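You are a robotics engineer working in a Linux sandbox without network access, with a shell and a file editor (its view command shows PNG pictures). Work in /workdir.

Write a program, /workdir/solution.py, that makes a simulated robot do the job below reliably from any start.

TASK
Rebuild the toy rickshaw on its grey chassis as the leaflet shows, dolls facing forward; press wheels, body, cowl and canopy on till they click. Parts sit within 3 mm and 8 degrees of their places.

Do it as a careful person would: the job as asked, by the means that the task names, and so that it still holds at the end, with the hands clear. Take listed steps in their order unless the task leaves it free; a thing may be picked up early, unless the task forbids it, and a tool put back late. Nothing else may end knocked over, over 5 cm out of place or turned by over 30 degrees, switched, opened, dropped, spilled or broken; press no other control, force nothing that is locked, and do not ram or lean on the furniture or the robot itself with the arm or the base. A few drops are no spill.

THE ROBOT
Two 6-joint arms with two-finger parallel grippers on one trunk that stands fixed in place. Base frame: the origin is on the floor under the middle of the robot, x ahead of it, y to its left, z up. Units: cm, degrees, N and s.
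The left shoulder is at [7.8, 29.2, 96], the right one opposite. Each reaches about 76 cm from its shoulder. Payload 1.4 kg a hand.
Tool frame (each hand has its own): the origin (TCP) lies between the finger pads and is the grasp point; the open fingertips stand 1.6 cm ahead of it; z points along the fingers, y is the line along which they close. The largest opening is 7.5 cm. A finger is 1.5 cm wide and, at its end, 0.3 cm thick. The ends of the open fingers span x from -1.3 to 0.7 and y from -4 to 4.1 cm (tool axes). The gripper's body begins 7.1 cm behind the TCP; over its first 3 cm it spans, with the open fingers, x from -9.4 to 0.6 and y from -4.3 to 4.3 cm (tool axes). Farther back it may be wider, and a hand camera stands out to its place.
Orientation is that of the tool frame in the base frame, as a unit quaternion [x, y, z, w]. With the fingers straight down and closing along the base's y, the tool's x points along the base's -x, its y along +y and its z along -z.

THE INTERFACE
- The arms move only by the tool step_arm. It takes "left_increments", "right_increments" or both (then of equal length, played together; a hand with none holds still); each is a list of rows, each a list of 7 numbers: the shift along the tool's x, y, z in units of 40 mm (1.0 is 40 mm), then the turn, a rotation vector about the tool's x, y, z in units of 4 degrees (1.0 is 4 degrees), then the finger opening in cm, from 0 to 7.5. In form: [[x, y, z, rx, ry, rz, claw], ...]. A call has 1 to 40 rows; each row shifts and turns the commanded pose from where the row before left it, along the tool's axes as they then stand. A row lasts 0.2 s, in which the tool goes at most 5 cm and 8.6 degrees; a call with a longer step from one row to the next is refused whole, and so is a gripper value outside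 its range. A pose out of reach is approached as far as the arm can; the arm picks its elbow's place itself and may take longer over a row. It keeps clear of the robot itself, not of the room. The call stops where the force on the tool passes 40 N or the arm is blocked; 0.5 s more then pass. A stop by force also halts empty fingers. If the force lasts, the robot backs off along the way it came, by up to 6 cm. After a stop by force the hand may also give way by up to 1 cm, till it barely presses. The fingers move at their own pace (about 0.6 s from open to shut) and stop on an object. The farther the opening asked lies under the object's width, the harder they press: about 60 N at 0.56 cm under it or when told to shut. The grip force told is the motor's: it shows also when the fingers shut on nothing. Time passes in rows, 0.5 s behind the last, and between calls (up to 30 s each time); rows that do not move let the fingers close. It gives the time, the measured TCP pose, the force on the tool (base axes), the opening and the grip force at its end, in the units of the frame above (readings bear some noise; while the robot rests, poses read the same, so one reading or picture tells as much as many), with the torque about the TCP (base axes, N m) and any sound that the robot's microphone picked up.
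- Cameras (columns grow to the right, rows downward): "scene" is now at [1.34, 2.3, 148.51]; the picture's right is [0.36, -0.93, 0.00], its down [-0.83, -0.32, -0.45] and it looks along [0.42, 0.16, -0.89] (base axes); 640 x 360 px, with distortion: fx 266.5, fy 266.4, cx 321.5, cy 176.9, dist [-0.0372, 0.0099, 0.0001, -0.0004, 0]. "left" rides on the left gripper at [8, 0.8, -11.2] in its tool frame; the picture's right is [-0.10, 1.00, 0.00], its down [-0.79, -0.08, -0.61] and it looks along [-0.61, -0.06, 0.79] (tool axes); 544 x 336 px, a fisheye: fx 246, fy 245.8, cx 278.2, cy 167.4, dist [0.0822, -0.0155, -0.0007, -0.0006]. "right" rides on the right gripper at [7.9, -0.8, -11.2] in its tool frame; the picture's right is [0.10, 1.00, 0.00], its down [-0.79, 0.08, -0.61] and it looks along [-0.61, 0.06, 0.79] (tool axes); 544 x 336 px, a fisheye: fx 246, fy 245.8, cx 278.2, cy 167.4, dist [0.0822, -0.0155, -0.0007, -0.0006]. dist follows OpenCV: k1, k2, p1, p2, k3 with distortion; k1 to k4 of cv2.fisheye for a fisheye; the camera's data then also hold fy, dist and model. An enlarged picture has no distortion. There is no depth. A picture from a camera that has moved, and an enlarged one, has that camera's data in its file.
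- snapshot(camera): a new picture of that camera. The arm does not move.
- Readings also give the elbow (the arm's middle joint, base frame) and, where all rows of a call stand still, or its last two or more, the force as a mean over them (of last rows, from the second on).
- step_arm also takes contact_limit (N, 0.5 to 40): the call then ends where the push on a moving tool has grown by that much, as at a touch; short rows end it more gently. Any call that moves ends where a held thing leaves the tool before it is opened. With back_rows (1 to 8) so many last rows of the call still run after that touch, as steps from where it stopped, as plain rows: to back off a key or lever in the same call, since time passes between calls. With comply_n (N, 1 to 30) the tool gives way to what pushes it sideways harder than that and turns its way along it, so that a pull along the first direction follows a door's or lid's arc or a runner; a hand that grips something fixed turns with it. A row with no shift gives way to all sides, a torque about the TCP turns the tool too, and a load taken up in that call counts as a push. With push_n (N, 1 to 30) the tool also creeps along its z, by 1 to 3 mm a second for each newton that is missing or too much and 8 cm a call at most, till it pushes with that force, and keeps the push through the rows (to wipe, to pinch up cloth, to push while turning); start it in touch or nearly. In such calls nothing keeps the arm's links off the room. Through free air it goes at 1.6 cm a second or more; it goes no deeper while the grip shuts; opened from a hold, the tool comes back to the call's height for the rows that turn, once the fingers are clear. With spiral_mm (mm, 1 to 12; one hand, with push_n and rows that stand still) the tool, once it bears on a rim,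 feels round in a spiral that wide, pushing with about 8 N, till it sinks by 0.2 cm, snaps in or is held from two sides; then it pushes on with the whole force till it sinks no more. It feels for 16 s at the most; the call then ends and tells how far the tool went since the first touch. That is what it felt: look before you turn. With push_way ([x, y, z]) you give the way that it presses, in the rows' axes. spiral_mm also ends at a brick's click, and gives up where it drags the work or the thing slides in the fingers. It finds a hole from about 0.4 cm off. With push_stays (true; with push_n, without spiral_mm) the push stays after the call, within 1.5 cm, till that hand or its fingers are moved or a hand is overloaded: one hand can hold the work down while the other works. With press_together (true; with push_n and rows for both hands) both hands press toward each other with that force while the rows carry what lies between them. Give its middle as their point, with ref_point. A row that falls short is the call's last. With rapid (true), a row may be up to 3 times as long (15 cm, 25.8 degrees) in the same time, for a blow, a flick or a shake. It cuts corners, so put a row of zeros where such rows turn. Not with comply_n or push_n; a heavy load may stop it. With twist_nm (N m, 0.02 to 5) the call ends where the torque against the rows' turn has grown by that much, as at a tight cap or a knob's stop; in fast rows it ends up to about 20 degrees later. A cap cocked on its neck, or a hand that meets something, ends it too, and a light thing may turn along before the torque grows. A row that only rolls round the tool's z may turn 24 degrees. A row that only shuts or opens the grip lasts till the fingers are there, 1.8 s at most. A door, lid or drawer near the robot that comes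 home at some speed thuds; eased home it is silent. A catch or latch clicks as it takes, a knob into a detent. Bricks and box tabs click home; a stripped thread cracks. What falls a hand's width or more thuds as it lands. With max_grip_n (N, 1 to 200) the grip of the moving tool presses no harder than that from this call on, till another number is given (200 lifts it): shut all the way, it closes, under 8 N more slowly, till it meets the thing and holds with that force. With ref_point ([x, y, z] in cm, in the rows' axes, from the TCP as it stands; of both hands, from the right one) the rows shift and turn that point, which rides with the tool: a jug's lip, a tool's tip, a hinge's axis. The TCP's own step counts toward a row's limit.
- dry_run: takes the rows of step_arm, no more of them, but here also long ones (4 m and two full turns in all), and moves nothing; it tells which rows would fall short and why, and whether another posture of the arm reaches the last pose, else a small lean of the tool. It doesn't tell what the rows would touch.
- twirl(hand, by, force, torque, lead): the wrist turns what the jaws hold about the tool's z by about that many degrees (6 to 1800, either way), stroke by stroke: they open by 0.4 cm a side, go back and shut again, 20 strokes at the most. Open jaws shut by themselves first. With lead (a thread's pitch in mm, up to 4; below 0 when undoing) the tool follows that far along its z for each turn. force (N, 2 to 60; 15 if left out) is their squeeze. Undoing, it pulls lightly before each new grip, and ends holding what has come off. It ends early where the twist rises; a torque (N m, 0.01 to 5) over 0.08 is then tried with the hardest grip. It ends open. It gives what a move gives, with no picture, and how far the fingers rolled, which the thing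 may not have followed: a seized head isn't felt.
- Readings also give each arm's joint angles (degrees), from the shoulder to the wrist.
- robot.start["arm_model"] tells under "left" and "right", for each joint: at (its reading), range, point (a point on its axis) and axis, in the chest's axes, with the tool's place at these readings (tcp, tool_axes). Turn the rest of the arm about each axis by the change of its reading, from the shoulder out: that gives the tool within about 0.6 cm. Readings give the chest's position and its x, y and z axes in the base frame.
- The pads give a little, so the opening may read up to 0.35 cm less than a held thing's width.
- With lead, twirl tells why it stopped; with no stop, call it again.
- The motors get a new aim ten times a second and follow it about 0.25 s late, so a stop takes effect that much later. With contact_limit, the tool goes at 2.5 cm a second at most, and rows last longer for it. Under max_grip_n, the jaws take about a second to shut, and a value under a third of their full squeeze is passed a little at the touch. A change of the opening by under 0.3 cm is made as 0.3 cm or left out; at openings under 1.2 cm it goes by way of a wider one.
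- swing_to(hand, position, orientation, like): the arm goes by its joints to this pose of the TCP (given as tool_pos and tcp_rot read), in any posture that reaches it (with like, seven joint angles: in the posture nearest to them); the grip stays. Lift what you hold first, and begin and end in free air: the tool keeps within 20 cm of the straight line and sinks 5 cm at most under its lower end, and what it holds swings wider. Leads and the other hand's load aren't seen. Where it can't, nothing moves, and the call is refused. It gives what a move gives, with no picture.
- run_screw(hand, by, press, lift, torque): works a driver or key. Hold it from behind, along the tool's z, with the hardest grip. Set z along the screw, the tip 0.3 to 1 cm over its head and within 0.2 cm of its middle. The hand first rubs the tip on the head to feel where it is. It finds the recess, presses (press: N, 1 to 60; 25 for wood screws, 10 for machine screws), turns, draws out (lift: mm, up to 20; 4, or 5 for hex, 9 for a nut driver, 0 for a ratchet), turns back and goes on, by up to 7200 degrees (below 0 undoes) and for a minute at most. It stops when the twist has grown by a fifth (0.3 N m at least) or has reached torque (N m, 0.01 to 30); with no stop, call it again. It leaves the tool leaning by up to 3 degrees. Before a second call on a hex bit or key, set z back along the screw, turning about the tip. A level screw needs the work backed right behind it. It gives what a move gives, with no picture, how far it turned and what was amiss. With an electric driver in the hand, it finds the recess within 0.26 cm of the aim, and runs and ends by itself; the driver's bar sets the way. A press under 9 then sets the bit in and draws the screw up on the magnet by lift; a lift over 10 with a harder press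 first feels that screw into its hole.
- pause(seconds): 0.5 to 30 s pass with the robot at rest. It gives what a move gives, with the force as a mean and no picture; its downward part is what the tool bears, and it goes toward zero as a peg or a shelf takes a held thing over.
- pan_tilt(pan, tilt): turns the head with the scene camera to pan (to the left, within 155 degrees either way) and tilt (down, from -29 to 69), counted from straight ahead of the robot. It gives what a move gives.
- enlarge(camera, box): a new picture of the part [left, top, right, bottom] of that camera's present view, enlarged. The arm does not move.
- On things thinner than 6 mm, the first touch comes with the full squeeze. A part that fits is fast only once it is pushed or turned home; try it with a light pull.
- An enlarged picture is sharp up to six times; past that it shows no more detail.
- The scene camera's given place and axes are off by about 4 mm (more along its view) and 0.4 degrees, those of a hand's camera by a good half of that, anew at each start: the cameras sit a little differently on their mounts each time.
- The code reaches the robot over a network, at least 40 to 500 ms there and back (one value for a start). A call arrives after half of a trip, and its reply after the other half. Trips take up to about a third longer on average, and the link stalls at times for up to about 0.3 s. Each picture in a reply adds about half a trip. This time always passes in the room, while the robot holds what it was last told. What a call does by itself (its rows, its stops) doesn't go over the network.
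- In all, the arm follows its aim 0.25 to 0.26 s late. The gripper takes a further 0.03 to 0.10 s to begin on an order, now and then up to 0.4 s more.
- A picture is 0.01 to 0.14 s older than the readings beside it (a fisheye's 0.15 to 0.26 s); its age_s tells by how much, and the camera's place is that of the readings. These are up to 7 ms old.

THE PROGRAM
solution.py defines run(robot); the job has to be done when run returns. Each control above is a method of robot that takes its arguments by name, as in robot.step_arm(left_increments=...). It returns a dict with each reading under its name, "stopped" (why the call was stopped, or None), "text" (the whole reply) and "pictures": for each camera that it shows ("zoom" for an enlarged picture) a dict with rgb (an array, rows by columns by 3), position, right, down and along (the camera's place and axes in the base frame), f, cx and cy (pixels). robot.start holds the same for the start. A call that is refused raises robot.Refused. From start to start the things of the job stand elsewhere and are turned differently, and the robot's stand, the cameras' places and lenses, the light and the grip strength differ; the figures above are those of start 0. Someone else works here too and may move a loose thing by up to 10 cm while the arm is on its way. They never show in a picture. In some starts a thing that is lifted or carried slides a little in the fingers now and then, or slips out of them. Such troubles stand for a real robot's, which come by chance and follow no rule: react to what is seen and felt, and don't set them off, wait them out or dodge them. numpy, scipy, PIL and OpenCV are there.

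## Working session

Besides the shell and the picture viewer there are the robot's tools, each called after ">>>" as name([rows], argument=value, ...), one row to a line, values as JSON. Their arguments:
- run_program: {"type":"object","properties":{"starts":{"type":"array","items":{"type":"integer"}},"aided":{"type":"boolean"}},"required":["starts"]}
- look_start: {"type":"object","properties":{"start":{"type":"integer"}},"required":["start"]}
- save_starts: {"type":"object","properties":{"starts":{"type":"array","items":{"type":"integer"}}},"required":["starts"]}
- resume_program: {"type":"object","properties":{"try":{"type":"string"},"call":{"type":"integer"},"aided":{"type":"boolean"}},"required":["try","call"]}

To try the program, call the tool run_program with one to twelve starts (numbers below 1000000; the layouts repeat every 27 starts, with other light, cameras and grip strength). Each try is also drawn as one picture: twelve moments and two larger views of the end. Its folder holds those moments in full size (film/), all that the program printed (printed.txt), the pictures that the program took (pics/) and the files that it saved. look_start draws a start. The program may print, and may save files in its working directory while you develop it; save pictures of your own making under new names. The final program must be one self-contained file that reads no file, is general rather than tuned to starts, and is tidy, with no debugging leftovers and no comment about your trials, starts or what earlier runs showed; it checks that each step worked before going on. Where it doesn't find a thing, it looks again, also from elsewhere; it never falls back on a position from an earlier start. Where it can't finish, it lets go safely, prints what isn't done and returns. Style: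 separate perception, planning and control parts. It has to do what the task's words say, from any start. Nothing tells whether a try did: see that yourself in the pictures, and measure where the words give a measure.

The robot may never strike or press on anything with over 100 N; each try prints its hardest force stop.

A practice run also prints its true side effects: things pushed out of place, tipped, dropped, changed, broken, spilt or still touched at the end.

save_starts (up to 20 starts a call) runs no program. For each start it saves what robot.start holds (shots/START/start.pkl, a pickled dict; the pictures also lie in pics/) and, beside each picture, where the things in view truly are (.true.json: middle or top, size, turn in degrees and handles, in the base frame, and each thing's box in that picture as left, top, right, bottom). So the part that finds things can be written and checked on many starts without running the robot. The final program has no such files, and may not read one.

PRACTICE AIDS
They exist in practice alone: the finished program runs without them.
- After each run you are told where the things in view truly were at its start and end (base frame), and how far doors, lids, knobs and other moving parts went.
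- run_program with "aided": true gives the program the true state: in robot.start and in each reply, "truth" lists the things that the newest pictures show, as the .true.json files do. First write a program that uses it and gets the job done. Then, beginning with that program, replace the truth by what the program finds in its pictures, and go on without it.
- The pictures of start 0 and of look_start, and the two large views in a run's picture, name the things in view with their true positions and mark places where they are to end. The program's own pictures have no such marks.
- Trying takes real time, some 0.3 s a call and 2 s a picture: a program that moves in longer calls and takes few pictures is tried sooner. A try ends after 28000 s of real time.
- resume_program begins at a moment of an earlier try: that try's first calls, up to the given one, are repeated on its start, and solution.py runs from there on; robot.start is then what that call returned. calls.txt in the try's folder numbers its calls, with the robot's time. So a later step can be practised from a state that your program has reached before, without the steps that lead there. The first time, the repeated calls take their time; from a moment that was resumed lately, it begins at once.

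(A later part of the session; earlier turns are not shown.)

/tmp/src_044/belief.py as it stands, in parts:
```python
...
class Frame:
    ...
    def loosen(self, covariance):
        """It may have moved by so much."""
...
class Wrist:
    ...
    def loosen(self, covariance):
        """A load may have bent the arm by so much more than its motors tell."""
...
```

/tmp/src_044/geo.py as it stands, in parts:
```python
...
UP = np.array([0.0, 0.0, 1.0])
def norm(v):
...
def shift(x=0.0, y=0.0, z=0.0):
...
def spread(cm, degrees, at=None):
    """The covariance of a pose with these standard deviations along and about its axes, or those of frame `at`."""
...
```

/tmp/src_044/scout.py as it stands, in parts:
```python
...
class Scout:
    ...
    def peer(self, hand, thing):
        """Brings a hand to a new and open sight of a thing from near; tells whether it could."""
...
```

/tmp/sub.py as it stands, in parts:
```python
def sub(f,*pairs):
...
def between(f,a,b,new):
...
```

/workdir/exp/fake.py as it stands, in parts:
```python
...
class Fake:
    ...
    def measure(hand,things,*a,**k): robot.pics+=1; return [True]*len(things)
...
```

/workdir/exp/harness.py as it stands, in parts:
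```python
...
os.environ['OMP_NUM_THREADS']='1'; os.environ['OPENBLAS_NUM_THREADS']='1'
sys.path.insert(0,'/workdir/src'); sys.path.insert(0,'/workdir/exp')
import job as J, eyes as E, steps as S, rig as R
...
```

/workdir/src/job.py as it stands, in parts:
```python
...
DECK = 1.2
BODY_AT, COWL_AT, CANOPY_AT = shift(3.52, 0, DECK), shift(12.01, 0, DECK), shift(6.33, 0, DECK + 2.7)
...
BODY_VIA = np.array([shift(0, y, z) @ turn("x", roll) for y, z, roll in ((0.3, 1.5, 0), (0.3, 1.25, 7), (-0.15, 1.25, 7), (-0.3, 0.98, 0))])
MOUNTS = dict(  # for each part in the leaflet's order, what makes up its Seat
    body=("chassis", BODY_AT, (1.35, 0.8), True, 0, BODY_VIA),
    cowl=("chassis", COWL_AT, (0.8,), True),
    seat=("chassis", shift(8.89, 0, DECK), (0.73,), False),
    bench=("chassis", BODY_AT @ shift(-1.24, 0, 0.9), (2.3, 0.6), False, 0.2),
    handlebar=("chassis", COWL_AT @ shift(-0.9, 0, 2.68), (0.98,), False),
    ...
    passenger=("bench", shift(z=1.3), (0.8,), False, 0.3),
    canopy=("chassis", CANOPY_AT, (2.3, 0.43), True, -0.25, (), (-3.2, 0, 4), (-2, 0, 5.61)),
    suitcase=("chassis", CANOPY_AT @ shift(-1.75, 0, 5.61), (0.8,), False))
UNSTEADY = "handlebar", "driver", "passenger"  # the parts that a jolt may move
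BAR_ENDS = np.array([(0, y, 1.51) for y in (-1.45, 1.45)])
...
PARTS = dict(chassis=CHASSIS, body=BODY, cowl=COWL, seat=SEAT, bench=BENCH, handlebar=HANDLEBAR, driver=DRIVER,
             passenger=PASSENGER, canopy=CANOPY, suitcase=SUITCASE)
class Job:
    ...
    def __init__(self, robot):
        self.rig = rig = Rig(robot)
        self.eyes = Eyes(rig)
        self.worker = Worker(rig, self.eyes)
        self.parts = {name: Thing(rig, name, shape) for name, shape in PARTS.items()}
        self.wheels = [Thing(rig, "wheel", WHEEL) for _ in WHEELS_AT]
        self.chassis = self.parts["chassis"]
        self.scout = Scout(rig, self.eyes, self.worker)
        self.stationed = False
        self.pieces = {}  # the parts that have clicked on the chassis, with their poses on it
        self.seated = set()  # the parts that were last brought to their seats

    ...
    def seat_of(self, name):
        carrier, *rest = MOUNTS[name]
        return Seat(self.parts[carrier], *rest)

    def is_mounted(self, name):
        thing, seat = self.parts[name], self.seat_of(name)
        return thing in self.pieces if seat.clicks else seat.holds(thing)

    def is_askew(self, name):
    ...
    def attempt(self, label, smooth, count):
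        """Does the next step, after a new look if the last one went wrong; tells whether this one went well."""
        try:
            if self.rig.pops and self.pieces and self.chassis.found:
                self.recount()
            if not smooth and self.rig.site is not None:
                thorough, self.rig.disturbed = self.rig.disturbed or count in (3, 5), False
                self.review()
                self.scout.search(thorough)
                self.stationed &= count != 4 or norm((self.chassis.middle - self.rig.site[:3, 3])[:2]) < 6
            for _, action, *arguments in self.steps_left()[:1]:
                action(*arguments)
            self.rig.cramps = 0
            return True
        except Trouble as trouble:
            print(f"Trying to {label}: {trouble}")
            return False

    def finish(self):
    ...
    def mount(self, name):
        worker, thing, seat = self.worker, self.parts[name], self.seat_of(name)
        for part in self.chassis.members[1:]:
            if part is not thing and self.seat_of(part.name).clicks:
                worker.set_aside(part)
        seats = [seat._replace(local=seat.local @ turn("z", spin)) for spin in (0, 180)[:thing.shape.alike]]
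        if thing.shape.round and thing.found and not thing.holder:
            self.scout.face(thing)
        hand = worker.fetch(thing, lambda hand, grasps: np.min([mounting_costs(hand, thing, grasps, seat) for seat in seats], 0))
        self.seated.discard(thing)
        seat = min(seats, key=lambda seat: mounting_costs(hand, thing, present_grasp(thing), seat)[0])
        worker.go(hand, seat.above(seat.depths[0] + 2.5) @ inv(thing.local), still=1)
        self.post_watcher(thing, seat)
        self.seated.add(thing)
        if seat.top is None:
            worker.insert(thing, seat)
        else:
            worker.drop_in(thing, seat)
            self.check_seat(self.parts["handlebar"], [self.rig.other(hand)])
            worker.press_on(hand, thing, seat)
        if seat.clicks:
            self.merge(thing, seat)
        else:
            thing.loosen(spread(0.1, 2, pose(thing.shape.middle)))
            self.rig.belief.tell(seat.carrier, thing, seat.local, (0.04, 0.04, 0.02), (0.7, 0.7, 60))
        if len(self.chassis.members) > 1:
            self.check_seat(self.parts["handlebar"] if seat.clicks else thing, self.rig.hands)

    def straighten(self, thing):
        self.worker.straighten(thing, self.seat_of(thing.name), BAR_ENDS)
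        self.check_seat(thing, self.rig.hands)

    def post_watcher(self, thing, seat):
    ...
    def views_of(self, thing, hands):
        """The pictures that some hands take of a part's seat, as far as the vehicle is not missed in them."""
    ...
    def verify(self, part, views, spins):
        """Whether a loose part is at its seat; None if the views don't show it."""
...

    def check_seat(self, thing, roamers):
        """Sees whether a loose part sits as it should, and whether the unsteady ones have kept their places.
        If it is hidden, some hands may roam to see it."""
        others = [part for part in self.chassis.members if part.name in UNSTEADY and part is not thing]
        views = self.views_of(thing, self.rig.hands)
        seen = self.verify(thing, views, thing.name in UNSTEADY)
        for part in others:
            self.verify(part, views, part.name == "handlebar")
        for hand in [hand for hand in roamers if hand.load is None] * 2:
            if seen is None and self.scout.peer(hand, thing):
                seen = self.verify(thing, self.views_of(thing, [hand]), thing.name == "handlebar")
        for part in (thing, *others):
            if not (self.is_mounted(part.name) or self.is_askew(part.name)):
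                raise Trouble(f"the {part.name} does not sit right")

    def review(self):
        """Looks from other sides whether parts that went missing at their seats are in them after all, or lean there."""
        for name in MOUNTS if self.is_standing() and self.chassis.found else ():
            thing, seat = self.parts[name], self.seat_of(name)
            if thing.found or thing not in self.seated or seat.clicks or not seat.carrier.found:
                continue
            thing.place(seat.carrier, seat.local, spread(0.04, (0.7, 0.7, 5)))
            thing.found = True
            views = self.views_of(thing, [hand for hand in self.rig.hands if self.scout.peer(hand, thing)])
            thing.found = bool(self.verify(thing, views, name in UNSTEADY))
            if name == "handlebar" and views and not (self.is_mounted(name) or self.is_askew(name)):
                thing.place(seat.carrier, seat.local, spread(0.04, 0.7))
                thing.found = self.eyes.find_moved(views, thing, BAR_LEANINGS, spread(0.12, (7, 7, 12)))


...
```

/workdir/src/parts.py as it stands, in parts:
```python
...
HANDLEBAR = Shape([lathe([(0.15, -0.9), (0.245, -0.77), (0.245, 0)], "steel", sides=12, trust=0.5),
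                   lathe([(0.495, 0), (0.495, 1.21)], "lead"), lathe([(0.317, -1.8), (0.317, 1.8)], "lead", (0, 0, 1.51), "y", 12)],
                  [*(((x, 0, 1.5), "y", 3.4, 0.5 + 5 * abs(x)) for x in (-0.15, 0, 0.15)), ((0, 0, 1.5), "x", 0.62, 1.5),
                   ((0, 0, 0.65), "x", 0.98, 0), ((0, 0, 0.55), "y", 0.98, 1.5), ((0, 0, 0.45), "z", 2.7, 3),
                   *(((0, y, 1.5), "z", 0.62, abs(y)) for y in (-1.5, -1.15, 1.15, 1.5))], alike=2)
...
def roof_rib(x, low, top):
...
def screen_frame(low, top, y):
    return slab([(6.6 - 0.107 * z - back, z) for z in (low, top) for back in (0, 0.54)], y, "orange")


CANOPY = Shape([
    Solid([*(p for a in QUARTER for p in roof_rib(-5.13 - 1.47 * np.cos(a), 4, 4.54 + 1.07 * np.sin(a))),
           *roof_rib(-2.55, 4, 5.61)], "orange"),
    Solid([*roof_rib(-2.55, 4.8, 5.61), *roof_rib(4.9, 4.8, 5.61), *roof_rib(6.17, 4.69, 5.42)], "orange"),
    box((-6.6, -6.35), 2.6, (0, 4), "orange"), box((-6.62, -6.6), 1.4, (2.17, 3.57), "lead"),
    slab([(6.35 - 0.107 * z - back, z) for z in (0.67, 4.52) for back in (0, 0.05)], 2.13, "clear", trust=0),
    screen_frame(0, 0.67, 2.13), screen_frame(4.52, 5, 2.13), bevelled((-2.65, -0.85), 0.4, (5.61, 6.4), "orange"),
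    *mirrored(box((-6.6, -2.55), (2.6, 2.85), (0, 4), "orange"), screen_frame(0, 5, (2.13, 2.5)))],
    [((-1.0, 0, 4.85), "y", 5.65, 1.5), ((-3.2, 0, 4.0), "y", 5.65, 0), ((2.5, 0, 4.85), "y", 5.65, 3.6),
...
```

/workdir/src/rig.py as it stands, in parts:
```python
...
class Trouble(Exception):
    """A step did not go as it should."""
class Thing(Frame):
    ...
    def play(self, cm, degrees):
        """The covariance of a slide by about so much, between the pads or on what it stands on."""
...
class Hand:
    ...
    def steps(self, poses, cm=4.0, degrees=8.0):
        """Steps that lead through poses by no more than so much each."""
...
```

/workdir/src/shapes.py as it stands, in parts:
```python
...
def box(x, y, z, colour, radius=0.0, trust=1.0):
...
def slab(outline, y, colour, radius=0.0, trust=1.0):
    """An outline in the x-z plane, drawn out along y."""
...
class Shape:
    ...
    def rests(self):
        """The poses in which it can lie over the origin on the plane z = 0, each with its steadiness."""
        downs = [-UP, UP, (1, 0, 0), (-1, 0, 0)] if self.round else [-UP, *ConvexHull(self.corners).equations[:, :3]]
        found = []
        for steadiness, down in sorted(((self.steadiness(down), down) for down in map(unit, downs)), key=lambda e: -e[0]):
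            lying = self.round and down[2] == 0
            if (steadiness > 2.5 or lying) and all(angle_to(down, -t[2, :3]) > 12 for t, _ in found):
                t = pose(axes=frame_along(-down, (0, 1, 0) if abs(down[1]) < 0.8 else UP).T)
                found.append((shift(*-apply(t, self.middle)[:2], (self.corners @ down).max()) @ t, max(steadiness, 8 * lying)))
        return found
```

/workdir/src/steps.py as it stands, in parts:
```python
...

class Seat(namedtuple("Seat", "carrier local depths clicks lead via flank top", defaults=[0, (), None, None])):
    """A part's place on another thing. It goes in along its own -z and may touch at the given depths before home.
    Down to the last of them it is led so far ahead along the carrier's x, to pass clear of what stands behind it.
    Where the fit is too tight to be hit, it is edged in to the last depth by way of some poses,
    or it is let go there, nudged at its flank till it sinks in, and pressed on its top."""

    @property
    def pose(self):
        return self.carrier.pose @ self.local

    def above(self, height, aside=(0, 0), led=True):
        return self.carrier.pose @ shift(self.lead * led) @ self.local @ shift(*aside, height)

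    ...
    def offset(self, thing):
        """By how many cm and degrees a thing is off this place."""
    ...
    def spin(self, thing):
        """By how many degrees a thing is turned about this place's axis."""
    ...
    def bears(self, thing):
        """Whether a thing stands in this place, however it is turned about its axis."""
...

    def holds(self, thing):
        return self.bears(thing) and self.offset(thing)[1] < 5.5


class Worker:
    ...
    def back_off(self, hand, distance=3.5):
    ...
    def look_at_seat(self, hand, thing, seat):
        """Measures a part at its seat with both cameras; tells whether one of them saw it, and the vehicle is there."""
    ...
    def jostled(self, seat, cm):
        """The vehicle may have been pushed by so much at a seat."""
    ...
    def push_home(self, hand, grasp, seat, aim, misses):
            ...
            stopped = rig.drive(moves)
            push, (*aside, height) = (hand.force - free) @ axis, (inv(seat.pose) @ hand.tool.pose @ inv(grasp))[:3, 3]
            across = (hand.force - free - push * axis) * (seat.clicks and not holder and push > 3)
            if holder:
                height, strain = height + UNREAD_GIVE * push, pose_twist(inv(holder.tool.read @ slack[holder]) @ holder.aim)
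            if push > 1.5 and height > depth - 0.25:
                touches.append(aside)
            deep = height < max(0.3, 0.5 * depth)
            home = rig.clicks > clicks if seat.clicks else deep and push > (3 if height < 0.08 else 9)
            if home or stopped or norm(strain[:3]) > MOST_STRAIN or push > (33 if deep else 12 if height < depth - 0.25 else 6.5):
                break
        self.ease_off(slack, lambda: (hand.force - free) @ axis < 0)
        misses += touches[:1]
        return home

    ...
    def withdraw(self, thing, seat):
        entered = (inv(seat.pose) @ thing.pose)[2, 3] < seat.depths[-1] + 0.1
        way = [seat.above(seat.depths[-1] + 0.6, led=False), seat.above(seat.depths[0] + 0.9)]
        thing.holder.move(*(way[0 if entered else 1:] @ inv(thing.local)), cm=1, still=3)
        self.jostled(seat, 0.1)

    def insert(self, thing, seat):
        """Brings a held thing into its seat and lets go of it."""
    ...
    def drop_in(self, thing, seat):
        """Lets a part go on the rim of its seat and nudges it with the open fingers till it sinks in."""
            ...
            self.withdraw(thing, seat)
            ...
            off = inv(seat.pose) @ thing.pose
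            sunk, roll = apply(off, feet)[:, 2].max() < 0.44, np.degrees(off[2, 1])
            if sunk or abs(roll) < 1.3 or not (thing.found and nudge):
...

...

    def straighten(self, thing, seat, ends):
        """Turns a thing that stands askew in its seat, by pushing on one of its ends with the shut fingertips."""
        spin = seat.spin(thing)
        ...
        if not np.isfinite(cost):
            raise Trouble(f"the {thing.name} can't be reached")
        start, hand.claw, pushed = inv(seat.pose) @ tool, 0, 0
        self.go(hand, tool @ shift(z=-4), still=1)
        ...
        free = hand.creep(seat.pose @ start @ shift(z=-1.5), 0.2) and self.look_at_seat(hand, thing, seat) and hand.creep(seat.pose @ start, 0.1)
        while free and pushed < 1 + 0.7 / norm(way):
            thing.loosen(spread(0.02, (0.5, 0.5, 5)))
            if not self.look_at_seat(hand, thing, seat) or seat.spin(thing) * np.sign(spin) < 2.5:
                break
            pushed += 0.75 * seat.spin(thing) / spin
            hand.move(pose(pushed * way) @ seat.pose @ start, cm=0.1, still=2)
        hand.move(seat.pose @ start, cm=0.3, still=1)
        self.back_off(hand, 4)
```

```bash
cd /workdir; sed -n 166,172p src/shapes.py; grep -n "^def lathe" -A12 src/shapes.py; sed -n 8,15p src/spot.py; sed -n 104,125p src/spot.py; sed -n 1,22p src/parts.py | cut -c1-200; grep -n "clear" src/*.py | cut -c1-140 | grep '"clear"\|clear='
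```

```text
    def steadiness(self, down):
        """By how many degrees it can be tipped, lying with this direction down, before it falls."""
        points = (self.corners - self.balance) @ frame_along(down, (0.1, 1, 0.2))
        height = points[:, 2].max()
        feet = points[points[:, 2] > height - 0.04, :2]
        return np.degrees(np.arctan2(-ConvexHull(feet, qhull_options="QJ").equations[:, 2].max(), height)) if len(feet) > 2 else 0.0
35:def lathe(profile, colour, at=(0, 0, 0), axis="z", sides=20, trust=1.0):
36-    """A profile of (radius, height) pairs, turned about an axis."""
37-    angles = np.arange(sides) * 2 * np.pi / sides
38-    swell = 1 + (1 - np.cos(np.pi / sides)) * 0.6
39-    points = np.array([(r * swell * np.cos(a), r * swell * np.sin(a), h) for r, h in profile for a in angles])
40-    order = dict(x=[2, 0, 1], y=[1, 2, 0], z=[0, 1, 2])[axis]
41-    return Solid(points[:, order] + at, colour, trust=trust)
42-
43-
44-def mirrored(*solids):
45-    return [*solids, *(s.moved(np.diag([1.0, -1, 1, 1])) for s in solids)]
46-
47-
def resemblance(seen, colours):
    """How much tones, taken relative to the table's, look like each of some colours lit from above: from 0 to 1."""
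    wanted = 0.75 * (tones(colours) - tones(COLOURS["table"]))
    off, strength, hue = seen[..., None, :] - wanted, norm(wanted[:, 1:]), unit(wanted[:, 1:] + 1e-6)
    paler, beside = np.sum(off[..., 1:] * hue, -1), off[..., 1] * hue[:, 1] - off[..., 2] * hue[:, 0]
    misfit = (off[..., 0] / 0.33) ** 2 + (paler / (0.07 + 0.35 * strength)) ** 2 + (beside / (0.07 + 0.15 * strength)) ** 2
    return np.exp(-0.5 * misfit) * np.clip(norm(seen)[..., None] / norm(wanted) * 4 - 0.8, 0, 1)

        seen[..., 0] -= np.clip(np.percentile(seen[..., 0], 55), -0.3, 0)
        colours, kinds = np.unique(shape.colours, axis=0, return_inverse=True)
        layers = np.dstack([resemblance(seen, colours), bareness(seen)])
        cover = np.where(self.picture.inside(pixels), first_hits(self.known, rays.reshape(-1, 3))[0].reshape(rays.shape[:2]), 0)
        layers[np.isfinite(cover), -1] = 0.75
        layers[cover < distance + 1, :-1] = 0.25
        windows = np.lib.stride_tricks.sliding_window_view(layers, (2 * inner + 1,) * 2, (0, 1)).reshape((2 * slide + 1) ** 2, -1)
        shifts, core, found = rays[inner:-inner, inner:-inner].reshape(-1, 3), rays[slide:-slide, slide:-slide].reshape(-1, 3), []
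        for rest, _ in shape.rests:
            height = apply(rest, shape.middle)[2] + 0.2
            alike = (shape.alike or 24) if abs(rest[2, 2]) > 0.9 else 1
            for turned in pose(axes=self.table[:3, :3]) @ turn("z", np.arange(0, 360 / alike, 15)) @ rest:
                turned[:3, 3] = -turned[:3, :3] @ shape.middle
                t = pose(ray * self.distances(ray, height)) @ turned
                depth, solid = shape.cast(inv(t)[:3, 3], core @ t[:3, :3])
                within = np.isfinite(depth)
                ring = swollen(np.uint8(within).reshape(2 * inner + 1, -1), 2).ravel() - within
                inside = (kinds.ravel()[solid] == np.arange(len(colours))[:, None]) * within
                merits = windows[:, :inside.size] @ inside.ravel() / within.sum() * (windows[:, inside.size:] @ ring / ring.sum())
                best = shifts[merits.argmax()]
                found.append((merits.max() + 0.03 * (rest[2, 2] > 0.9), pose(best * self.distances(best, height)) @ turned))
        return sorted(found, key=lambda entry: -entry[0])
import functools
from shapes import *


def peg(x, y, low, top, colour):
    return lathe([(0.29, low), (0.29, top - 0.15), (0.18, top)], colour, (x, y, 0), sides=12)


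def stub(x, inner, outer):
    return lathe([(0.25, inner), (0.25, outer - 0.12), (0.16, outer)], "steel", (x, 0, 0.7), "y", 12, 0.3)


def bevelled(x, y, z, colour, bevel=0.15):
    """A key that narrows at its top."""
    return Solid([*box(x, y, (z[0], z[1] - bevel), colour).points,
                  *box((x[0] + bevel, x[1] - bevel), y - bevel, z, colour).points], colour)


def arch(x, z, inner, outer, y, colour):
    angles = np.radians(np.linspace(25, 155, 7))
    return [slab([(x + r * np.cos(a), z + r * np.sin(a)) for a in pair for r in (inner, outer)], y, colour)
            for pair in zip(angles, angles[1:])]
src/parts.py:100:    slab([(6.35 - 0.107 * z - back, z) for z in (0.67, 4.52) for back in (0, 0.05)], 2.13, "clear", trust=0),
src/parts.py:119:TRAY = Shape([box(15.4, 10.9, (0, TRAY_FLOOR), "clear", trust=0), *mirrored(box(15.5, (10.6, 11), (0, 1.55), "table")),
src/shapes.py:7:    table=(195, 190, 180), clear=(195, 190, 180), paper=(200, 195, 180), grey=(120, 118, 118), black=(32, 32, 32),
src/shapes.py:83:        self.unseen = np.array([s.colour == "clear" for s in solids])
```

```bash
cd /workdir; cp -r src /tmp/src_045; sed -n 78,100p src/spot.py; cat > /tmp/rests.py <<'E'
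import sys; sys.path.insert(0,'/workdir/src')
from job import *
for n,s in PARTS.items(): print(n,[(tuple(r[2,:3].round(1)+0),round(float(st))) for r,st in s.rests].__repr__().replace('np.float64',''))
E
python /tmp/rests.py > /tmp/r0.txt
cat > /tmp/e1.py <<'E'
exec(open('/tmp/sub.py').read())
sub('src/shapes.py',("else [-UP, *ConvexHull","else [-UP, UP, *ConvexHull"))
sub('src/parts.py',('"lead", (0, 0, 1.51), "y", 12)]','"lead", (0, 0, 1.51), "y", 16)]'),
 ("slab([(6.6 - 0.107 * z - back, z)","slab([(6.63 - 0.095 * z - back, z)"),
 ("roof_rib(-5.13 - 1.47 * np.cos(a), 4, 4.54 + 1.07 * np.sin(a))","roof_rib(-5.05 - 1.59 * np.cos(a), 4, 4.42 + 1.19 * np.sin(a))"),
 ("*roof_rib(-2.55, 4.8, 5.61), *roof_rib(4.9, 4.8, 5.61), *roof_rib(6.17, 4.69, 5.42)","*roof_rib(-2.55, 4.86, 5.61), *roof_rib(4.9, 4.86, 5.61), *roof_rib(6.17, 4.75, 5.42)"),
 ('box((-6.6, -6.35), 2.6, (0, 4), "orange"), box((-6.62, -6.6), 1.4','box((-6.64, -6.35), 2.6, (0, 4), "orange"), box((-6.66, -6.64), 1.4'),
 ("box((-6.6, -2.55), (2.6, 2.85)","box((-6.64, -2.55), (2.6, 2.85)"))
sub('src/spot.py',("norm(seen)[..., None] / norm(wanted) * 4","norm(seen)[..., None] / (norm(wanted) + 1e-3) * 4"))
sub('src/job.py',("(2.3, 0.43), True","(2.3, 0.39), True"))
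sub('src/steps.py',("[:, 2].max() < 0.44","[:, 2].max() < 0.41"))
E
python /tmp/e1.py; python /tmp/rests.py > /tmp/r1.txt; diff /tmp/r0.txt /tmp/r1.txt
```

```text
    def seen(self, pixels, blur):
        return self.picture.sample(pixels, cv2.GaussianBlur(self.tones, (0, 0), blur))

    def spots(self, shape, likely, count):
        """Rays toward the patches that have the colours and the size of a shape. `likely` is a test for points."""
        size, distances = shape.reach * self.scale / self.STRIDE, self.distances(self.rays, 1.2)
        alike = resemblance(self.seen(self.pixels, 1), shape.main_colours).astype(np.float32)
        ends = np.rint(2 * size * (1 + turn("z", np.arange(0, 180, 15))[:, None, :2, 0] * [[1], [-1]])).astype(int)
        rods = [cv2.line(np.zeros((int(4 * size) + 2,) * 2, np.uint8), *map(tuple, pair.tolist()), 1) for pair in ends]
        alike -= np.max([cv2.morphologyEx(swollen(alike, 1), cv2.MORPH_OPEN, rod) for rod in rods], 0).reshape(alike.shape)
        alike = np.maximum(alike, 0) * (1 - swollen(np.uint8(self.cover < distances + 1), 1))[..., None]
        near, far = (cv2.GaussianBlur(alike, (0, 0), share * size).reshape(alike.shape) for share in (0.35, 1.3))
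        merit = np.sqrt(np.maximum(near - far, 0)).mean(-1)
        peaks = (merit >= swollen(merit, 0.6 * size)) & (merit > 0.12)
        peaks[peaks] = likely(apply(inv(self.table), self.rays[peaks] * distances[peaks, None]))
        return self.rays[peaks][np.argsort(-merit[peaks])[:count]]

    def guesses(self, shape, ray):
        """Tries a shape in each rest and heading near a ray; gives merits and poses, the best first."""
        cell, inner, slide = shape.reach / 10, 12, 7
        axes, distance = frame_along(ray, (0, 1, 0)), self.distances(ray, 1.2)
        steps = np.arange(-inner - slide, inner + slide + 1) * cell
6c6
< handlebar [(((1.0), (-0.1), (0.0)), 9), (((-1.0), (0.1), (0.0)), 9), (((0.0), (0.0), (1.0)), 4)]
---
> handlebar [(((1.0), (-0.1), (0.0)), 9), (((-1.0), (0.1), (0.0)), 9), (((0.0), (0.0), (-1.0)), 8), (((0.0), (0.0), (1.0)), 4)]
9c9
< canopy [(((0.0), (0.0), (1.0)), 32), (((0.0), (0.4), (-0.9)), 15), (((0.0), (-0.4), (-0.9)), 15), (((0.0), (1.0), (0.0)), 9), (((0.0), (-1.0), (0.0)), 9), (((0.0), (0.0), (-1.0)), 7), (((-1.0), (0.0), (-0.1)), 3)]
---
> canopy [(((0.0), (0.0), (1.0)), 32), (((0.0), (0.4), (-0.9)), 15), (((0.0), (-0.4), (-0.9)), 15), (((0.0), (-1.0), (0.0)), 10), (((0.0), (1.0), (0.0)), 10), (((0.0), (0.0), (-1.0)), 7), (((-1.0), (0.0), (-0.1)), 3)]
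```

```bash
cd /workdir; python - <<'E'
import sys; sys.path.insert(0,'/workdir/src')
from job import *
print([float(s) for r,s in HANDLEBAR.rests])
E
cat /tmp/t5.py; sed -n 125,175p src/spot.py
```

```text
[8.805924177135834, 8.80592417590126, 8.230996445671217, 4.491103024420506]
import sys,re,time; sys.path.insert(0,'/workdir/exp')
from rp import *
import spot as P
from multiprocessing import Pool
name=sys.argv[1]; sh=SH[name]
def cases():
    for d in sorted(glob.glob('/workdir/runs/036_start*')):
        r=d.split('/')[-1].replace('start',''); k=0
        for line in open(d+'/log.txt'):
            m=re.match(r'\s+proof (\d+) '+name+r' (\w+)',line)
            if m:
                k+=1
                if 'TRUE' in line or m[2]!='no' or k%3==0: yield r,int(m[1]),'TRUE' in line,m[2]
def one(c):
    r,n,true,was=c; R=Run(r); l=R.look(n)
    ov=Overview(R.pic(l['n']),l['table'],R.placed(l,[name])); pic=R.pic(n); ray=pic.rays(pic.size/2)
    rays=ov.spots(sh,lambda p:p[:,0]>15,8)
    if not len(rays) or angle_to(rays,ray).min()>4: return c,None,None,0
    ray=rays[np.argmax(rays@ray)]; t0=time.time()
    g=ov.guesses(sh,ray); best=ov.proof(pic,sh,g,spread(.2,.3))
    im=overlay(pic,sh,best.pose if best else g[0][1],ov.known,125,f'{r}:{n} '+(f'{best.merit:.2f}{"S"*best.sure}' if best else 'no')) if true or best else None
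    return c,(g[0][0],best and best.merit,best and best.sure),im,time.time()-t0
if __name__=='__main__':
    res=Pool(2).map(one,list(cases())); ims=[im for c,r,im,_ in res if im is not None]
    for tr in (True,False):
        s=[r for c,r,*_ in res if c[2]==tr and r]
        print(tr,len(s),'acc',sum(bool(r[1]) for r in s),'sure',sum(bool(r[2]) for r in s),'guess',np.round(np.percentile([r[0] for r in s] or [0],[10,50,90]),2),'nospot',sum(c[2]==tr and not r for c,r,*_ in res))
    print('time',np.mean([t for *_,t in res])); sheet(ims[:12],12,w=125)
        return sorted(found, key=lambda entry: -entry[0])

    def sharpened(self, picture, shape, guesses):
        """Slides guesses to where their outlines stand out best in a sharper picture; keeps the unlike ones."""
        scale, found, unlike = picture.focal[0] / norm(apply(guesses[0][1], shape.middle)), [], []
        maps, steps = edge_maps(picture, (0.06 + 0.025 * shape.reach) * scale), np.rint(np.linspace(-1.4, 1.4, 25) * scale)
        slides = np.stack(np.meshgrid(steps, steps), -1).reshape(-1, 2)
        for merit, t in guesses[:70]:
            outline = Outline(picture, shape, t, (), 50)
            if merit > 0.55 * guesses[0][0] and outline.distinct.sum() > 5:
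                ways = np.rint(heading(outline.outward * np.sign(outline.contrast[:, :1])) / 22.5).astype(int) % 16
                columns, rows = np.clip(outline.pixel + slides[:, None], 0, picture.size - 1).astype(int).transpose(2, 0, 1)
                gains = np.average(maps[ways, rows, columns], 1, outline.weight * outline.distinct) - 0.04 * norm(slides) / scale
                middle = apply(t, shape.middle)
                ray = picture.rays(picture.pixels(middle) + slides[gains.argmax()])
                found.append(((merit + 2 * gains.max()) / 3, pose(ray * (middle @ self.table[:3, 2]) / (ray @ self.table[:3, 2]) - middle) @ t))
        for merit, t in sorted(found, key=lambda entry: -entry[0]):
            if all(angle_between(t, shape.nearest_alike(other, t)) > 50 for _, other in unlike):
                unlike.append((merit, t))
        return unlike

    def proof(self, picture, shape, guesses, doubt):
        """Fits guesses in a sharper picture. Gives the best fit, marked as `sure` or not, or None if none is good.
        `doubt` is that of the table's pose."""
        fits, guesses = [], self.sharpened(picture, shape, guesses)
        for count, (likeness, t) in enumerate(guesses[:10]):
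            best = max((fit.agreement for fit, *_ in fits), default=None)
            if likeness < 0.6 * guesses[0][0] or best and (best < min(0.12 * count, 0.5) or best > 0.95 and likeness < 0.85 * guesses[0][0]):
                break
            middle = apply(t, shape.middle)
            level, sight = (inv(t) @ pose(middle, axes) for axes in (self.table[:3, :3], frame_along(middle, (0, 1, 0))))
            lever = adjoint(inv(t @ level) @ self.table)
            unsure, aside = np.sqrt(np.diag(lever @ doubt @ lever.T)), 0.1 + 0.04 * shape.reach
            covariance = spread((aside, aside, 0.35 + 1.2 * unsure[2]), 0, sight)
            fit = best_fit(picture, shape, t, covariance + spread(0, (*(2 + 4 / shape.reach + np.degrees(unsure[3:5])), 8), level), self.known)
            chief, colours = self.colouring(shape, fit.pose)
            if chief > 0.28 and fit.extent > 2 * shape.reach and self.has_room(shape, fit.pose):
                fits.append((fit, likeness, chief, colours))
            elif not fits and count > 3:
                break
        if not fits:
            return None
        extent = max((fit for fit, *_ in fits), key=lambda fit: fit.merit).extent
        ratings = np.array([(fit.merit - 0.5) * fit.extent / extent + 0.3 * (likeness + colours) for fit, likeness, _, colours in fits])
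        best, likeness, chief, _ = fits[ratings.argmax()]
        rivals = [shape.turn_between(fit.pose, best.pose) > 35 for fit, *_ in fits]
        merit = best.merit * min(1, 0.25 + best.extent / Outline(picture, shape, best.pose).weight.sum())
        best.sure = bool(merit > 0.78 and np.all(ratings[rivals] < ratings.max() - 0.08))
        return best if merit > 0.72 or merit > 0.5 and merit + 0.5 * (chief + likeness) > 1.25 else None

    def colouring(self, shape, t):
```

```bash
cd /workdir; sed -i 's/"lead", (0, 0, 1.51), "y", 16)\]/"lead", (0, 0, 1.51), "y")]/' src/parts.py; python /tmp/rests.py | grep handlebar
sed -e "s#glob.glob('/workdir/runs/036_start\*')#glob.glob('/workdir/runs/036_start*')+glob.glob('/workdir/runs/04[45]_start*')#" -e "s#return c,(g\[0\]\[0\],best and best.merit,best and best.sure)#return c,(g[0][0],best and best.merit,best and best.sure,best and round(float((inv(l['table'])@best.pose)[2,2])))#" -e "s#if 'TRUE' in line or m\[2\]!='no' or k%3==0#if ('TRUE' in line or m[2]!='no' or k%6==0) and (int(m[1])<200 or '57' in r and int(m[1])<1090)#" /tmp/t5.py > /tmp/t6.py
cat >> /tmp/t6.py <<'E'
    by={}
    for c,r,*_ in res:
        if r and r[1]: by.setdefault(c[0]+'L'*(c[1]>200),[]).append(f"{'' if c[2] else 'F'}{r[3]}{'S'*r[2]}")
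    print({k:' '.join(v) for k,v in by.items()})
E
time python /tmp/t6.py handlebar; cp -r src /tmp/src_new; cp /tmp/src_045/{parts,shapes}.py src/; python /tmp/t6.py handlebar; cp /tmp/src_new/{parts,shapes}.py src/
```

```text
handlebar [(((1.0), (-0.1), (0.0)), 9), (((-1.0), (0.1), (0.0)), 9), (((0.0), (0.0), (-1.0)), 7), (((0.0), (0.0), (1.0)), 4)]
True 56 acc 49 sure 24 guess [0.5  0.58 0.65] nospot 3
False 19 acc 4 sure 0 guess [0.35 0.48 0.6 ] nospot 10
time 0.9030116688121449
{'036_0': '0 0 0 0 0', '036_11': '1S', '036_12': '1S', '036_14': '0 0 0 0', '036_16': '1S 1 1S', '036_6': '0 0 F0', '044_27': '0 0 0S 0', '044_28': '0 0S', '044_29': '1S 1S', '044_30': '1S', '044_31': '1S', '044_33': '0 0 0', '045_12': '1 1S', '045_13': 'F1 F1 1S', '045_14': '0 F0 0', '045_15': '1S', '045_16': '1S', '045_57': '1S 1S 1S 1S', '045_57L': '-1 1 -1S -1S -1S -1S -1S -1 -1S'}
True 56 acc 42 sure 15 guess [0.49 0.58 0.65] nospot 3
False 19 acc 4 sure 0 guess [0.34 0.46 0.6 ] nospot 10
time 0.8634579127485101
{'036_0': '0 0 0 0 0', '036_11': '1S', '036_12': '1S', '036_14': '0 0 0', '036_16': '1 1 1S', '036_6': '0 0', '044_27': '0 0 0 0', '044_28': '0S 0S', '044_29': '1S 1S', '044_30': '1S', '044_31': '1S', '044_33': '0 0 0', '045_12': '1S', '045_13': 'F1 F1 1S', '045_14': '0 F0 0', '045_15': '1S', '045_16': '1S', '045_57': '1 1 1S 1S 1', '045_57L': '1 0 1 F0'}
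real	0m51.283s
user	1m37.981s
sys	0m1.083s
```

```bash
cd /workdir; cat > /tmp/e2.py <<'E'
exec(open('/tmp/sub.py').read())
between('src/job.py','MOUNTS = dict(','UNSTEADY =','''MOUNTS = dict(  # each part's seat, in the leaflet's order
    body=Seat("chassis", BODY_AT, (1.35, 0.8), clicks=True, via=BODY_VIA),
    cowl=Seat("chassis", COWL_AT, (0.8,), clicks=True),
    seat=Seat("chassis", shift(8.89, 0, DECK), (0.73,)),
    bench=Seat("chassis", BODY_AT @ shift(-1.24, 0, 0.9), (2.3, 0.6), lead=0.2),
    handlebar=Seat("chassis", COWL_AT @ shift(-0.9, 0, 2.68), (0.98,)),
    driver=Seat("seat", shift(z=1.99), (0.8,), lead=0.25, fall=0.15),
    passenger=Seat("bench", shift(z=1.3), (0.8,), lead=0.3, fall=0.15),
    canopy=Seat("chassis", CANOPY_AT, (2.3, 0.39), clicks=True, lead=-0.25, flank=(-3.2, 0, 4), top=(-2, 0, 5.61)),
    suitcase=Seat("chassis", CANOPY_AT @ shift(-1.75, 0, 5.61), (0.8,), fall=0.2))
''')
sub('src/job.py',
('''        carrier, *rest = MOUNTS[name]
        return Seat(self.parts[carrier], *rest)''','''        return MOUNTS[name]._replace(carrier=self.parts[MOUNTS[name].carrier])'''),
('''self.seated = set()  # the parts that were last brought to their seats''','''self.seated = {}  # the parts that were last brought to their seats, and whether they were then seen to sit well'''),
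('''        return thing in self.pieces if seat.clicks else seat.holds(thing)''','''        return thing in self.pieces if seat.clicks else seat.holds(thing, 7 if self.seated.get(thing) and name != "handlebar" else 5.5)'''),
('self.seated.discard(thing)','self.seated.pop(thing, None)'),('self.seated.add(thing)','self.seated[thing] = False'),
('''        self.worker.straighten(thing, self.seat_of(thing.name), BAR_ENDS)
        self.check_seat(thing, self.rig.hands)
''','''        """Turns a part straight in its seat; if no finger gets at it, it is mounted anew."""
        hands = self.rig.hands
        if self.worker.straighten(thing, self.seat_of(thing.name), BAR_ENDS, lambda: self.verify(thing, self.views_of(thing, hands), True)):
            self.check_seat(thing, hands)
        elif self.is_mounted("canopy"):
            raise Trouble(f"the {thing.name} can't be reached")
        else:
            self.mount(thing.name)
'''))
between('src/job.py','    def check_seat(','    def review(','''    def check_seat(self, thing, roamers):
        """Sees whether a loose part sits as it should, and whether the unsteady ones have kept their places.
        If that part or the handlebar is hidden, some hands may roam to see it."""
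        bar, views = self.parts["handlebar"], self.views_of(thing, self.rig.hands)
        parts = [thing, *(part for part in self.chassis.members if part.name in UNSTEADY and part is not thing)]
        seen = {part: self.verify(part, views, part in (thing, bar) and part.name in UNSTEADY) for part in parts}
        for part in parts:
            for hand in [hand for hand in roamers if hand.load is None and part in (thing, bar)] * 2:
                if seen[part] is None and self.scout.peer(hand, part):
                    seen[part] = self.verify(part, self.views_of(part, [hand]), part is bar)
        self.seated[thing] = self.is_mounted(thing.name)
        for part in parts:
            if not (self.is_mounted(part.name) or self.is_askew(part.name)):
                raise Trouble(f"the {part.name} does not sit right")

''')
sub('src/steps.py',
('''"carrier local depths clicks lead via flank top", defaults=[0, (), None, None])):''','''"carrier local depths clicks lead fall via flank top", defaults=[False, 0, -1, (), None, None])):'''),
('''to pass clear of what stands behind it.
''','''to pass clear of what stands behind it.
    Where a push would shake other parts, it is let go when it has no more than so far to fall.
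'''),
('''    def holds(self, thing):
        return self.bears(thing) and self.offset(thing)[1] < 5.5''','''    def holds(self, thing, degrees):
        return self.bears(thing) and self.offset(thing)[1] < degrees'''),
('''else deep and push > (3 if height < 0.08 else 9)''','''else height < seat.fall or deep and push > (3 if height < 0.08 else 9)'''),
('''        self.jostled(seat, 0.1)

''','''        thing.loosen(thing.play(0.05, 4))
        self.jostled(seat, 0.1)

'''),
('''    def straighten(self, thing, seat, ends):
        """Turns a thing that stands askew in its seat, by pushing on one of its ends with the shut fingertips."""''','''    def straighten(self, thing, seat, ends, measure):
        """Turns a thing that stands askew in its seat, by pushing on one of its ends with the shut fingertips.
        `measure` finds it anew and tells whether it was seen. Tells whether a hand could get at it."""'''),
('''            raise Trouble(f"the {thing.name} can't be reached")
        start,''','''            return False
        start,'''),
('''        while free and pushed < 1 + 0.7 / norm(way):
            thing.loosen(spread(0.02, (0.5, 0.5, 5)))
            if not self.look_at_seat(hand, thing, seat) or seat.spin(thing) * np.sign(spin) < 2.5:
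                break
''','''        while free and pushed < 1 + 0.7 / norm(way) and measure() and seat.spin(thing) * np.sign(spin) > 2.5:
'''),
('''        self.back_off(hand, 4)
''','''        self.back_off(hand, 4)
        return True
'''))
E
python /tmp/e2.py; grep -n "MOUNTS\|seated\|\.holds(" exp/harness.py exp/fake.py src/*.py | cut -c1-190; cat exp/fk.sh
```

```text
exp/harness.py:186:    job.__dict__.setdefault('seated',{t for t in job.parts.values() if isinstance(t.parent,Thing)})
exp/fake.py:107:            for m in MOUNTS: job.mount(m)
src/job.py:11:MOUNTS = dict(  # each part's seat, in the leaflet's order
src/job.py:43:        self.seated = {}  # the parts that were last brought to their seats, and whether they were then seen to sit well
src/job.py:48:        covered = list(MOUNTS)[:list(MOUNTS).index("canopy")] if possible and self.is_mounted("canopy") else []
src/job.py:53:        for name in MOUNTS:
src/job.py:64:        return MOUNTS[name]._replace(carrier=self.parts[MOUNTS[name].carrier])
src/job.py:68:        return thing in self.pieces if seat.clicks else seat.holds(thing, 7 if self.seated.get(thing) and name != "handlebar" else 5.5)
src/job.py:124:        for name, (carrier, local, *_) in MOUNTS.items():
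src/job.py:210:        self.seated.pop(thing, None)
src/job.py:214:        self.seated[thing] = False
src/job.py:274:        self.seated[thing] = self.is_mounted(thing.name)
src/job.py:281:        for name in MOUNTS if self.is_standing() and self.chassis.found else ():
src/job.py:283:            if thing.found or thing not in self.seated or seat.clicks or not seat.carrier.found:
cd /workdir
(OMP_NUM_THREADS=1 python exp/fake.py q 0 1 2 3 4 5 6 7 8 > /tmp/f1.txt 2>&1 &  OMP_NUM_THREADS=1 python exp/fake.py q 9 10 11 12 13 14 15 16 > /tmp/f2.txt 2>&1; wait); cat /tmp/f1.txt /tmp/f2.txt | sed 's/tL:wheel tL:wheel tL:wheel tL:wheel/4W/; s/chassis/ch/g; s/handlebar/hb/g; s/passenger/pas/g; s/suitcase/su/g; s/canopy/can/g; s/driver/drv/g'
```

```bash
cd /workdir; sed -n 1,20p exp/harness.py | cut -c1-220; sed -n 176,240p exp/harness.py | cut -c1-200; grep -n "^import\|^from" src/*.py | grep -v "import \*" | cut -d: -f3 | sort | uniq -c; python - <<'E'
import ast,collections
names=collections.defaultdict(list)
for m in 'geo kin shapes parts vision spot belief plan rig eyes steps scout job'.split():
    t=ast.parse(open(f'src/{m}.py').read())
    for n in t.body:
        if isinstance(n,(ast.FunctionDef,ast.ClassDef)): names[n.name].append(m)
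        elif isinstance(n,ast.Assign):
            for x in n.targets:
                for y in ast.walk(x):
                    if isinstance(y,ast.Name): names[y.id].append(m)
print({k:v for k,v in names.items() if len(v)>1})
import re
src=''.join(open(f'src/{m}.py').read() for m in 'geo kin shapes parts vision spot belief plan rig eyes steps scout job'.split())
defs=set(re.findall(r'def (\w+)',src))|set(names)
print('unused',[d for d in defs if len(re.findall(r'\b'+d+r'\b',src))<2])
print(collections.Counter(min(len(l)//10*10,170) for l in src.split('\n') if len(l)>110))
E
which black ruff yapf autopep8 pyflakes; python -c "import black" ; python -c "import pyflakes"
```

```text
"""dev only: logging, checkpoints and truth-based stand-ins around the job"""
import sys,pickle,os,time,re,traceback
os.environ['OMP_NUM_THREADS']='1'; os.environ['OPENBLAS_NUM_THREADS']='1'
sys.path.insert(0,'/workdir/src'); sys.path.insert(0,'/workdir/exp')
import job as J, eyes as E, steps as S, rig as R
from job import *
from fake import inform,layout,NAMES,true_pose
np.set_printoptions(precision=2,suppress=True,linewidth=200)
F={}; NOW={'cap':1e9}
def say(*a):
    if 'log' not in F: F['log']=open('log.txt','a')
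    print(*a,file=F['log'],flush=True)
def tw(t): x=pose_twist(t); return np.r_[x[:3],np.degrees(x[3:])]
def start_no(): return int(re.search(r'start(\d+)',os.getcwd())[1])
def N(): return NOW['robot'].n
class Enough(BaseException): pass
class Counting:
    def __init__(s,robot,n=0): s.r=robot; s.start=robot.start; s.n=n; s.Refused=robot.Refused; s.truth=None; NOW['robot']=s
    def __getattr__(s,k):
        if k.startswith('__'): raise AttributeError(k)
    if name=='chassis':
        for n,local in merged: sh=sh.joined(shape_of(n),local)
    return sh
def restore(robot,path):
    job=pickle.load(open(path,'rb')); job.rig.robot=Counting(robot,job.n); NOW['job']=job
    job.rig.__dict__.setdefault('cramps',0)
    for h in job.rig.hands: h.tool.__dict__.setdefault('lag',0.)
    job.rig.__dict__.setdefault('pops',0)
    if 'pieces' not in job.__dict__:
        W=[w for w in job.wheels if w not in job.rig.things]; job.pieces={(W.pop() if n=='wheel' else job.parts[n]):l for n,l in job.merged}
    job.__dict__.setdefault('seated',{t for t in job.parts.values() if isinstance(t.parent,Thing)})
    job.merged=[(t.name,l) for t,l in job.pieces.items()]
    for t in [*job.rig.things,*job.pieces]: t.shape=shape_of(t.name,job.merged)
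    return job
def cheat():
    def survey(self):
        inform(NOW['job'],layout(start_no()%27))
    def find(self,th):
        rig=self.rig; W=NOW['job'].worker
        for h in sorted(rig.hands,key=lambda h:h.load is not None):
            W.view(h,th.middle*[1,1,0]+rig.level*UP,lambda s:3*(1+s[:,2]),(30,36)); h.picture(); t=truth_of(th)
            if t:
                say('  CHEAT find',t); th.place(rig.table,inv(rig.table.pose)@true_pose(t,PARTS.get(th.name,WHEEL)),spread(.3,4)); th.found=True; return
        raise Trouble('not found')
    Scout.survey,Scout.find=survey,find
def main(robot,aided=False,state=None,cap=900,upto=0):
    NOW['cap']=cap
    if upto: NOW.update(upto=upto,raws=raws(os.path.dirname(state))); NOW['from']=os.path.dirname(state)
    import cv2; cv2.setNumThreads(1)
    instrument()
    if aided: cheat()
    if state: job=restore(robot,state)
    else: job=NOW['job']=Job(Counting(robot)); job.merged=[]
    try: job.run()
    except Enough: say('PRINT',N(),'ENOUGH')
    except Exception: say(traceback.format_exc()); raise
    say('END',N(),job.rig.reply['clock'],round(time.process_time()))
def raws(run):
    out={}
    with open(run+'/raw.pkl','rb') as f:
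        while True:
            try: n,k,a,r=pickle.load(f); out[n]=(k,a,r)
            except EOFError: return out
      1 from collections import Counter
      2 from collections import namedtuple
      1 from parts import HEAD
      1 from plan import moved, GROUND
      1 from scipy.ndimage import gaussian_filter
      1 from scipy.ndimage import gaussian_filter1d, grey_dilation, maximum_filter1d
      1 from scipy.spatial import ConvexHull
      1 from scipy.spatial import cKDTree
      1 from scipy.spatial.distance import cdist
      1 from scipy.spatial.transform import Rotation
      2 import cv2
      6 import functools
      1 import itertools
     12 import numpy as np
{}
unused ['__len__', 'Job', 'run']
Counter({110: 159, 120: 83, 130: 31, 140: 20, 150: 2})which: no black in (/usr/local/sbin:/usr/local/bin:/usr/sbin:/usr/bin:/sbin:/bin)
which: no ruff in (/usr/local/sbin:/usr/local/bin:/usr/sbin:/usr/bin:/sbin:/bin)
which: no yapf in (/usr/local/sbin:/usr/local/bin:/usr/sbin:/usr/bin:/sbin:/bin)
which: no autopep8 in (/usr/local/sbin:/usr/local/bin:/usr/sbin:/usr/bin:/sbin:/bin)
which: no pyflakes in (/usr/local/sbin:/usr/local/bin:/usr/sbin:/usr/bin:/sbin:/bin)
Traceback (most recent call last):
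  File "<string>", line 1, in <module>
    import black
ModuleNotFoundError: No module named 'black'
Traceback (most recent call last):
  File "<string>", line 1, in <module>
    import pyflakes
ModuleNotFoundError: No module named 'pyflakes'
```

```bash
cd /workdir; sed -i "s/job.__dict__.setdefault('seated',{t for t in job.parts.values() if isinstance(t.parent,Thing)})/job.seated=job.seated if isinstance(job.seated,dict) else dict.fromkeys(job.seated,False)/" exp/harness.py; (OMP_NUM_THREADS=1 python exp/fake.py q 3 > /tmp/f1.txt 2>&1 &  OMP_NUM_THREADS=1 python exp/fake.py q 14 > /tmp/f2.txt 2>&1; wait); cat /tmp/f1.txt /tmp/f2.txt | cut -c1-400; cp /tmp/stub.py solution.py; cat solution.py; grep -n "check_seat" -B1 -A6 exp/harness.py | cut -c1-220 | head -30; df -h /workdir | tail -1; du -sh runs
```

```text
The rickshaw is built.
3 [47.  5.] 180 mem 221 cpu 40 sim 495 calls 287 pics 124 tR:chassis tL:wheel tL:wheel pR:chassis tR:chassis tL:wheel tL:wheel pR:chassis tL:chassis pL:chassis tL:body tR:cowl pR:cowl tL:cowl tR:seat tL:bench tR:handlebar tR:driver pR:driver tL:driver tL:passenger tR:canopy tR:suitcase 
The rickshaw is built.
14 [40. -0.] 160 mem 248 cpu 45 sim 473 calls 266 pics 121 tR:chassis tL:wheel tL:wheel pR:chassis tR:chassis tL:wheel tL:wheel pR:chassis tL:body tR:cowl tR:seat tL:bench tR:canopy pR:canopy tR:handlebar pR:handlebar tR:handlebar tR:driver tL:passenger tR:canopy tR:suitcase 
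import sys; sys.path.insert(0,'/workdir/exp')
import harness
def run(robot):
    harness.main(robot, cap=1400)
100-    wrapm(Job,'merge',before=settled)
101:    cs=Job.check_seat
102:    def check_seats(s,*ths,**k):
103-        try: return cs(s,*ths,**k)
104-        finally:
105-            say('  SEATS',N(),*[f"{n[:3]} {'LOST ' if not p.found else ''}{s.seat_of(n).offset(p)[0]:.2f}/{s.seat_of(n).offset(p)[1]:.0f}" for n,p in s.parts.items() if n!='chassis' and p in s.rig.things and isinstan
106:    Job.check_seat=check_seats
107-    v0=Eyes.verify
108-    def verify(s,views,th,play):
109-        NOW['fits']=[]; log=NOW['vfits']=[]; r=v0(s,views,th,play); say('    verify',N(),th.name,'MISSED' if r is False else r,*[f'{f.agreement:.2f}/{f.extent:.0f}' for f in log[:2*len(views)]]); return r
110-    Eyes.verify=verify
111-    wrapm(Eyes,'fit',after=lambda s,r,*a,**k:NOW.setdefault('vfits',[]).append(r))
112-    wrapm(Eyes,'take_in',before=lambda *a:len(NOW.get('vfits',[]))>50 and NOW['vfits'].clear(),after=lambda s,r,pic,hand,th:note(s.rig,hand,[th],pic))
/dev/vda        252G   14G   68G  17% /
12G	runs
```

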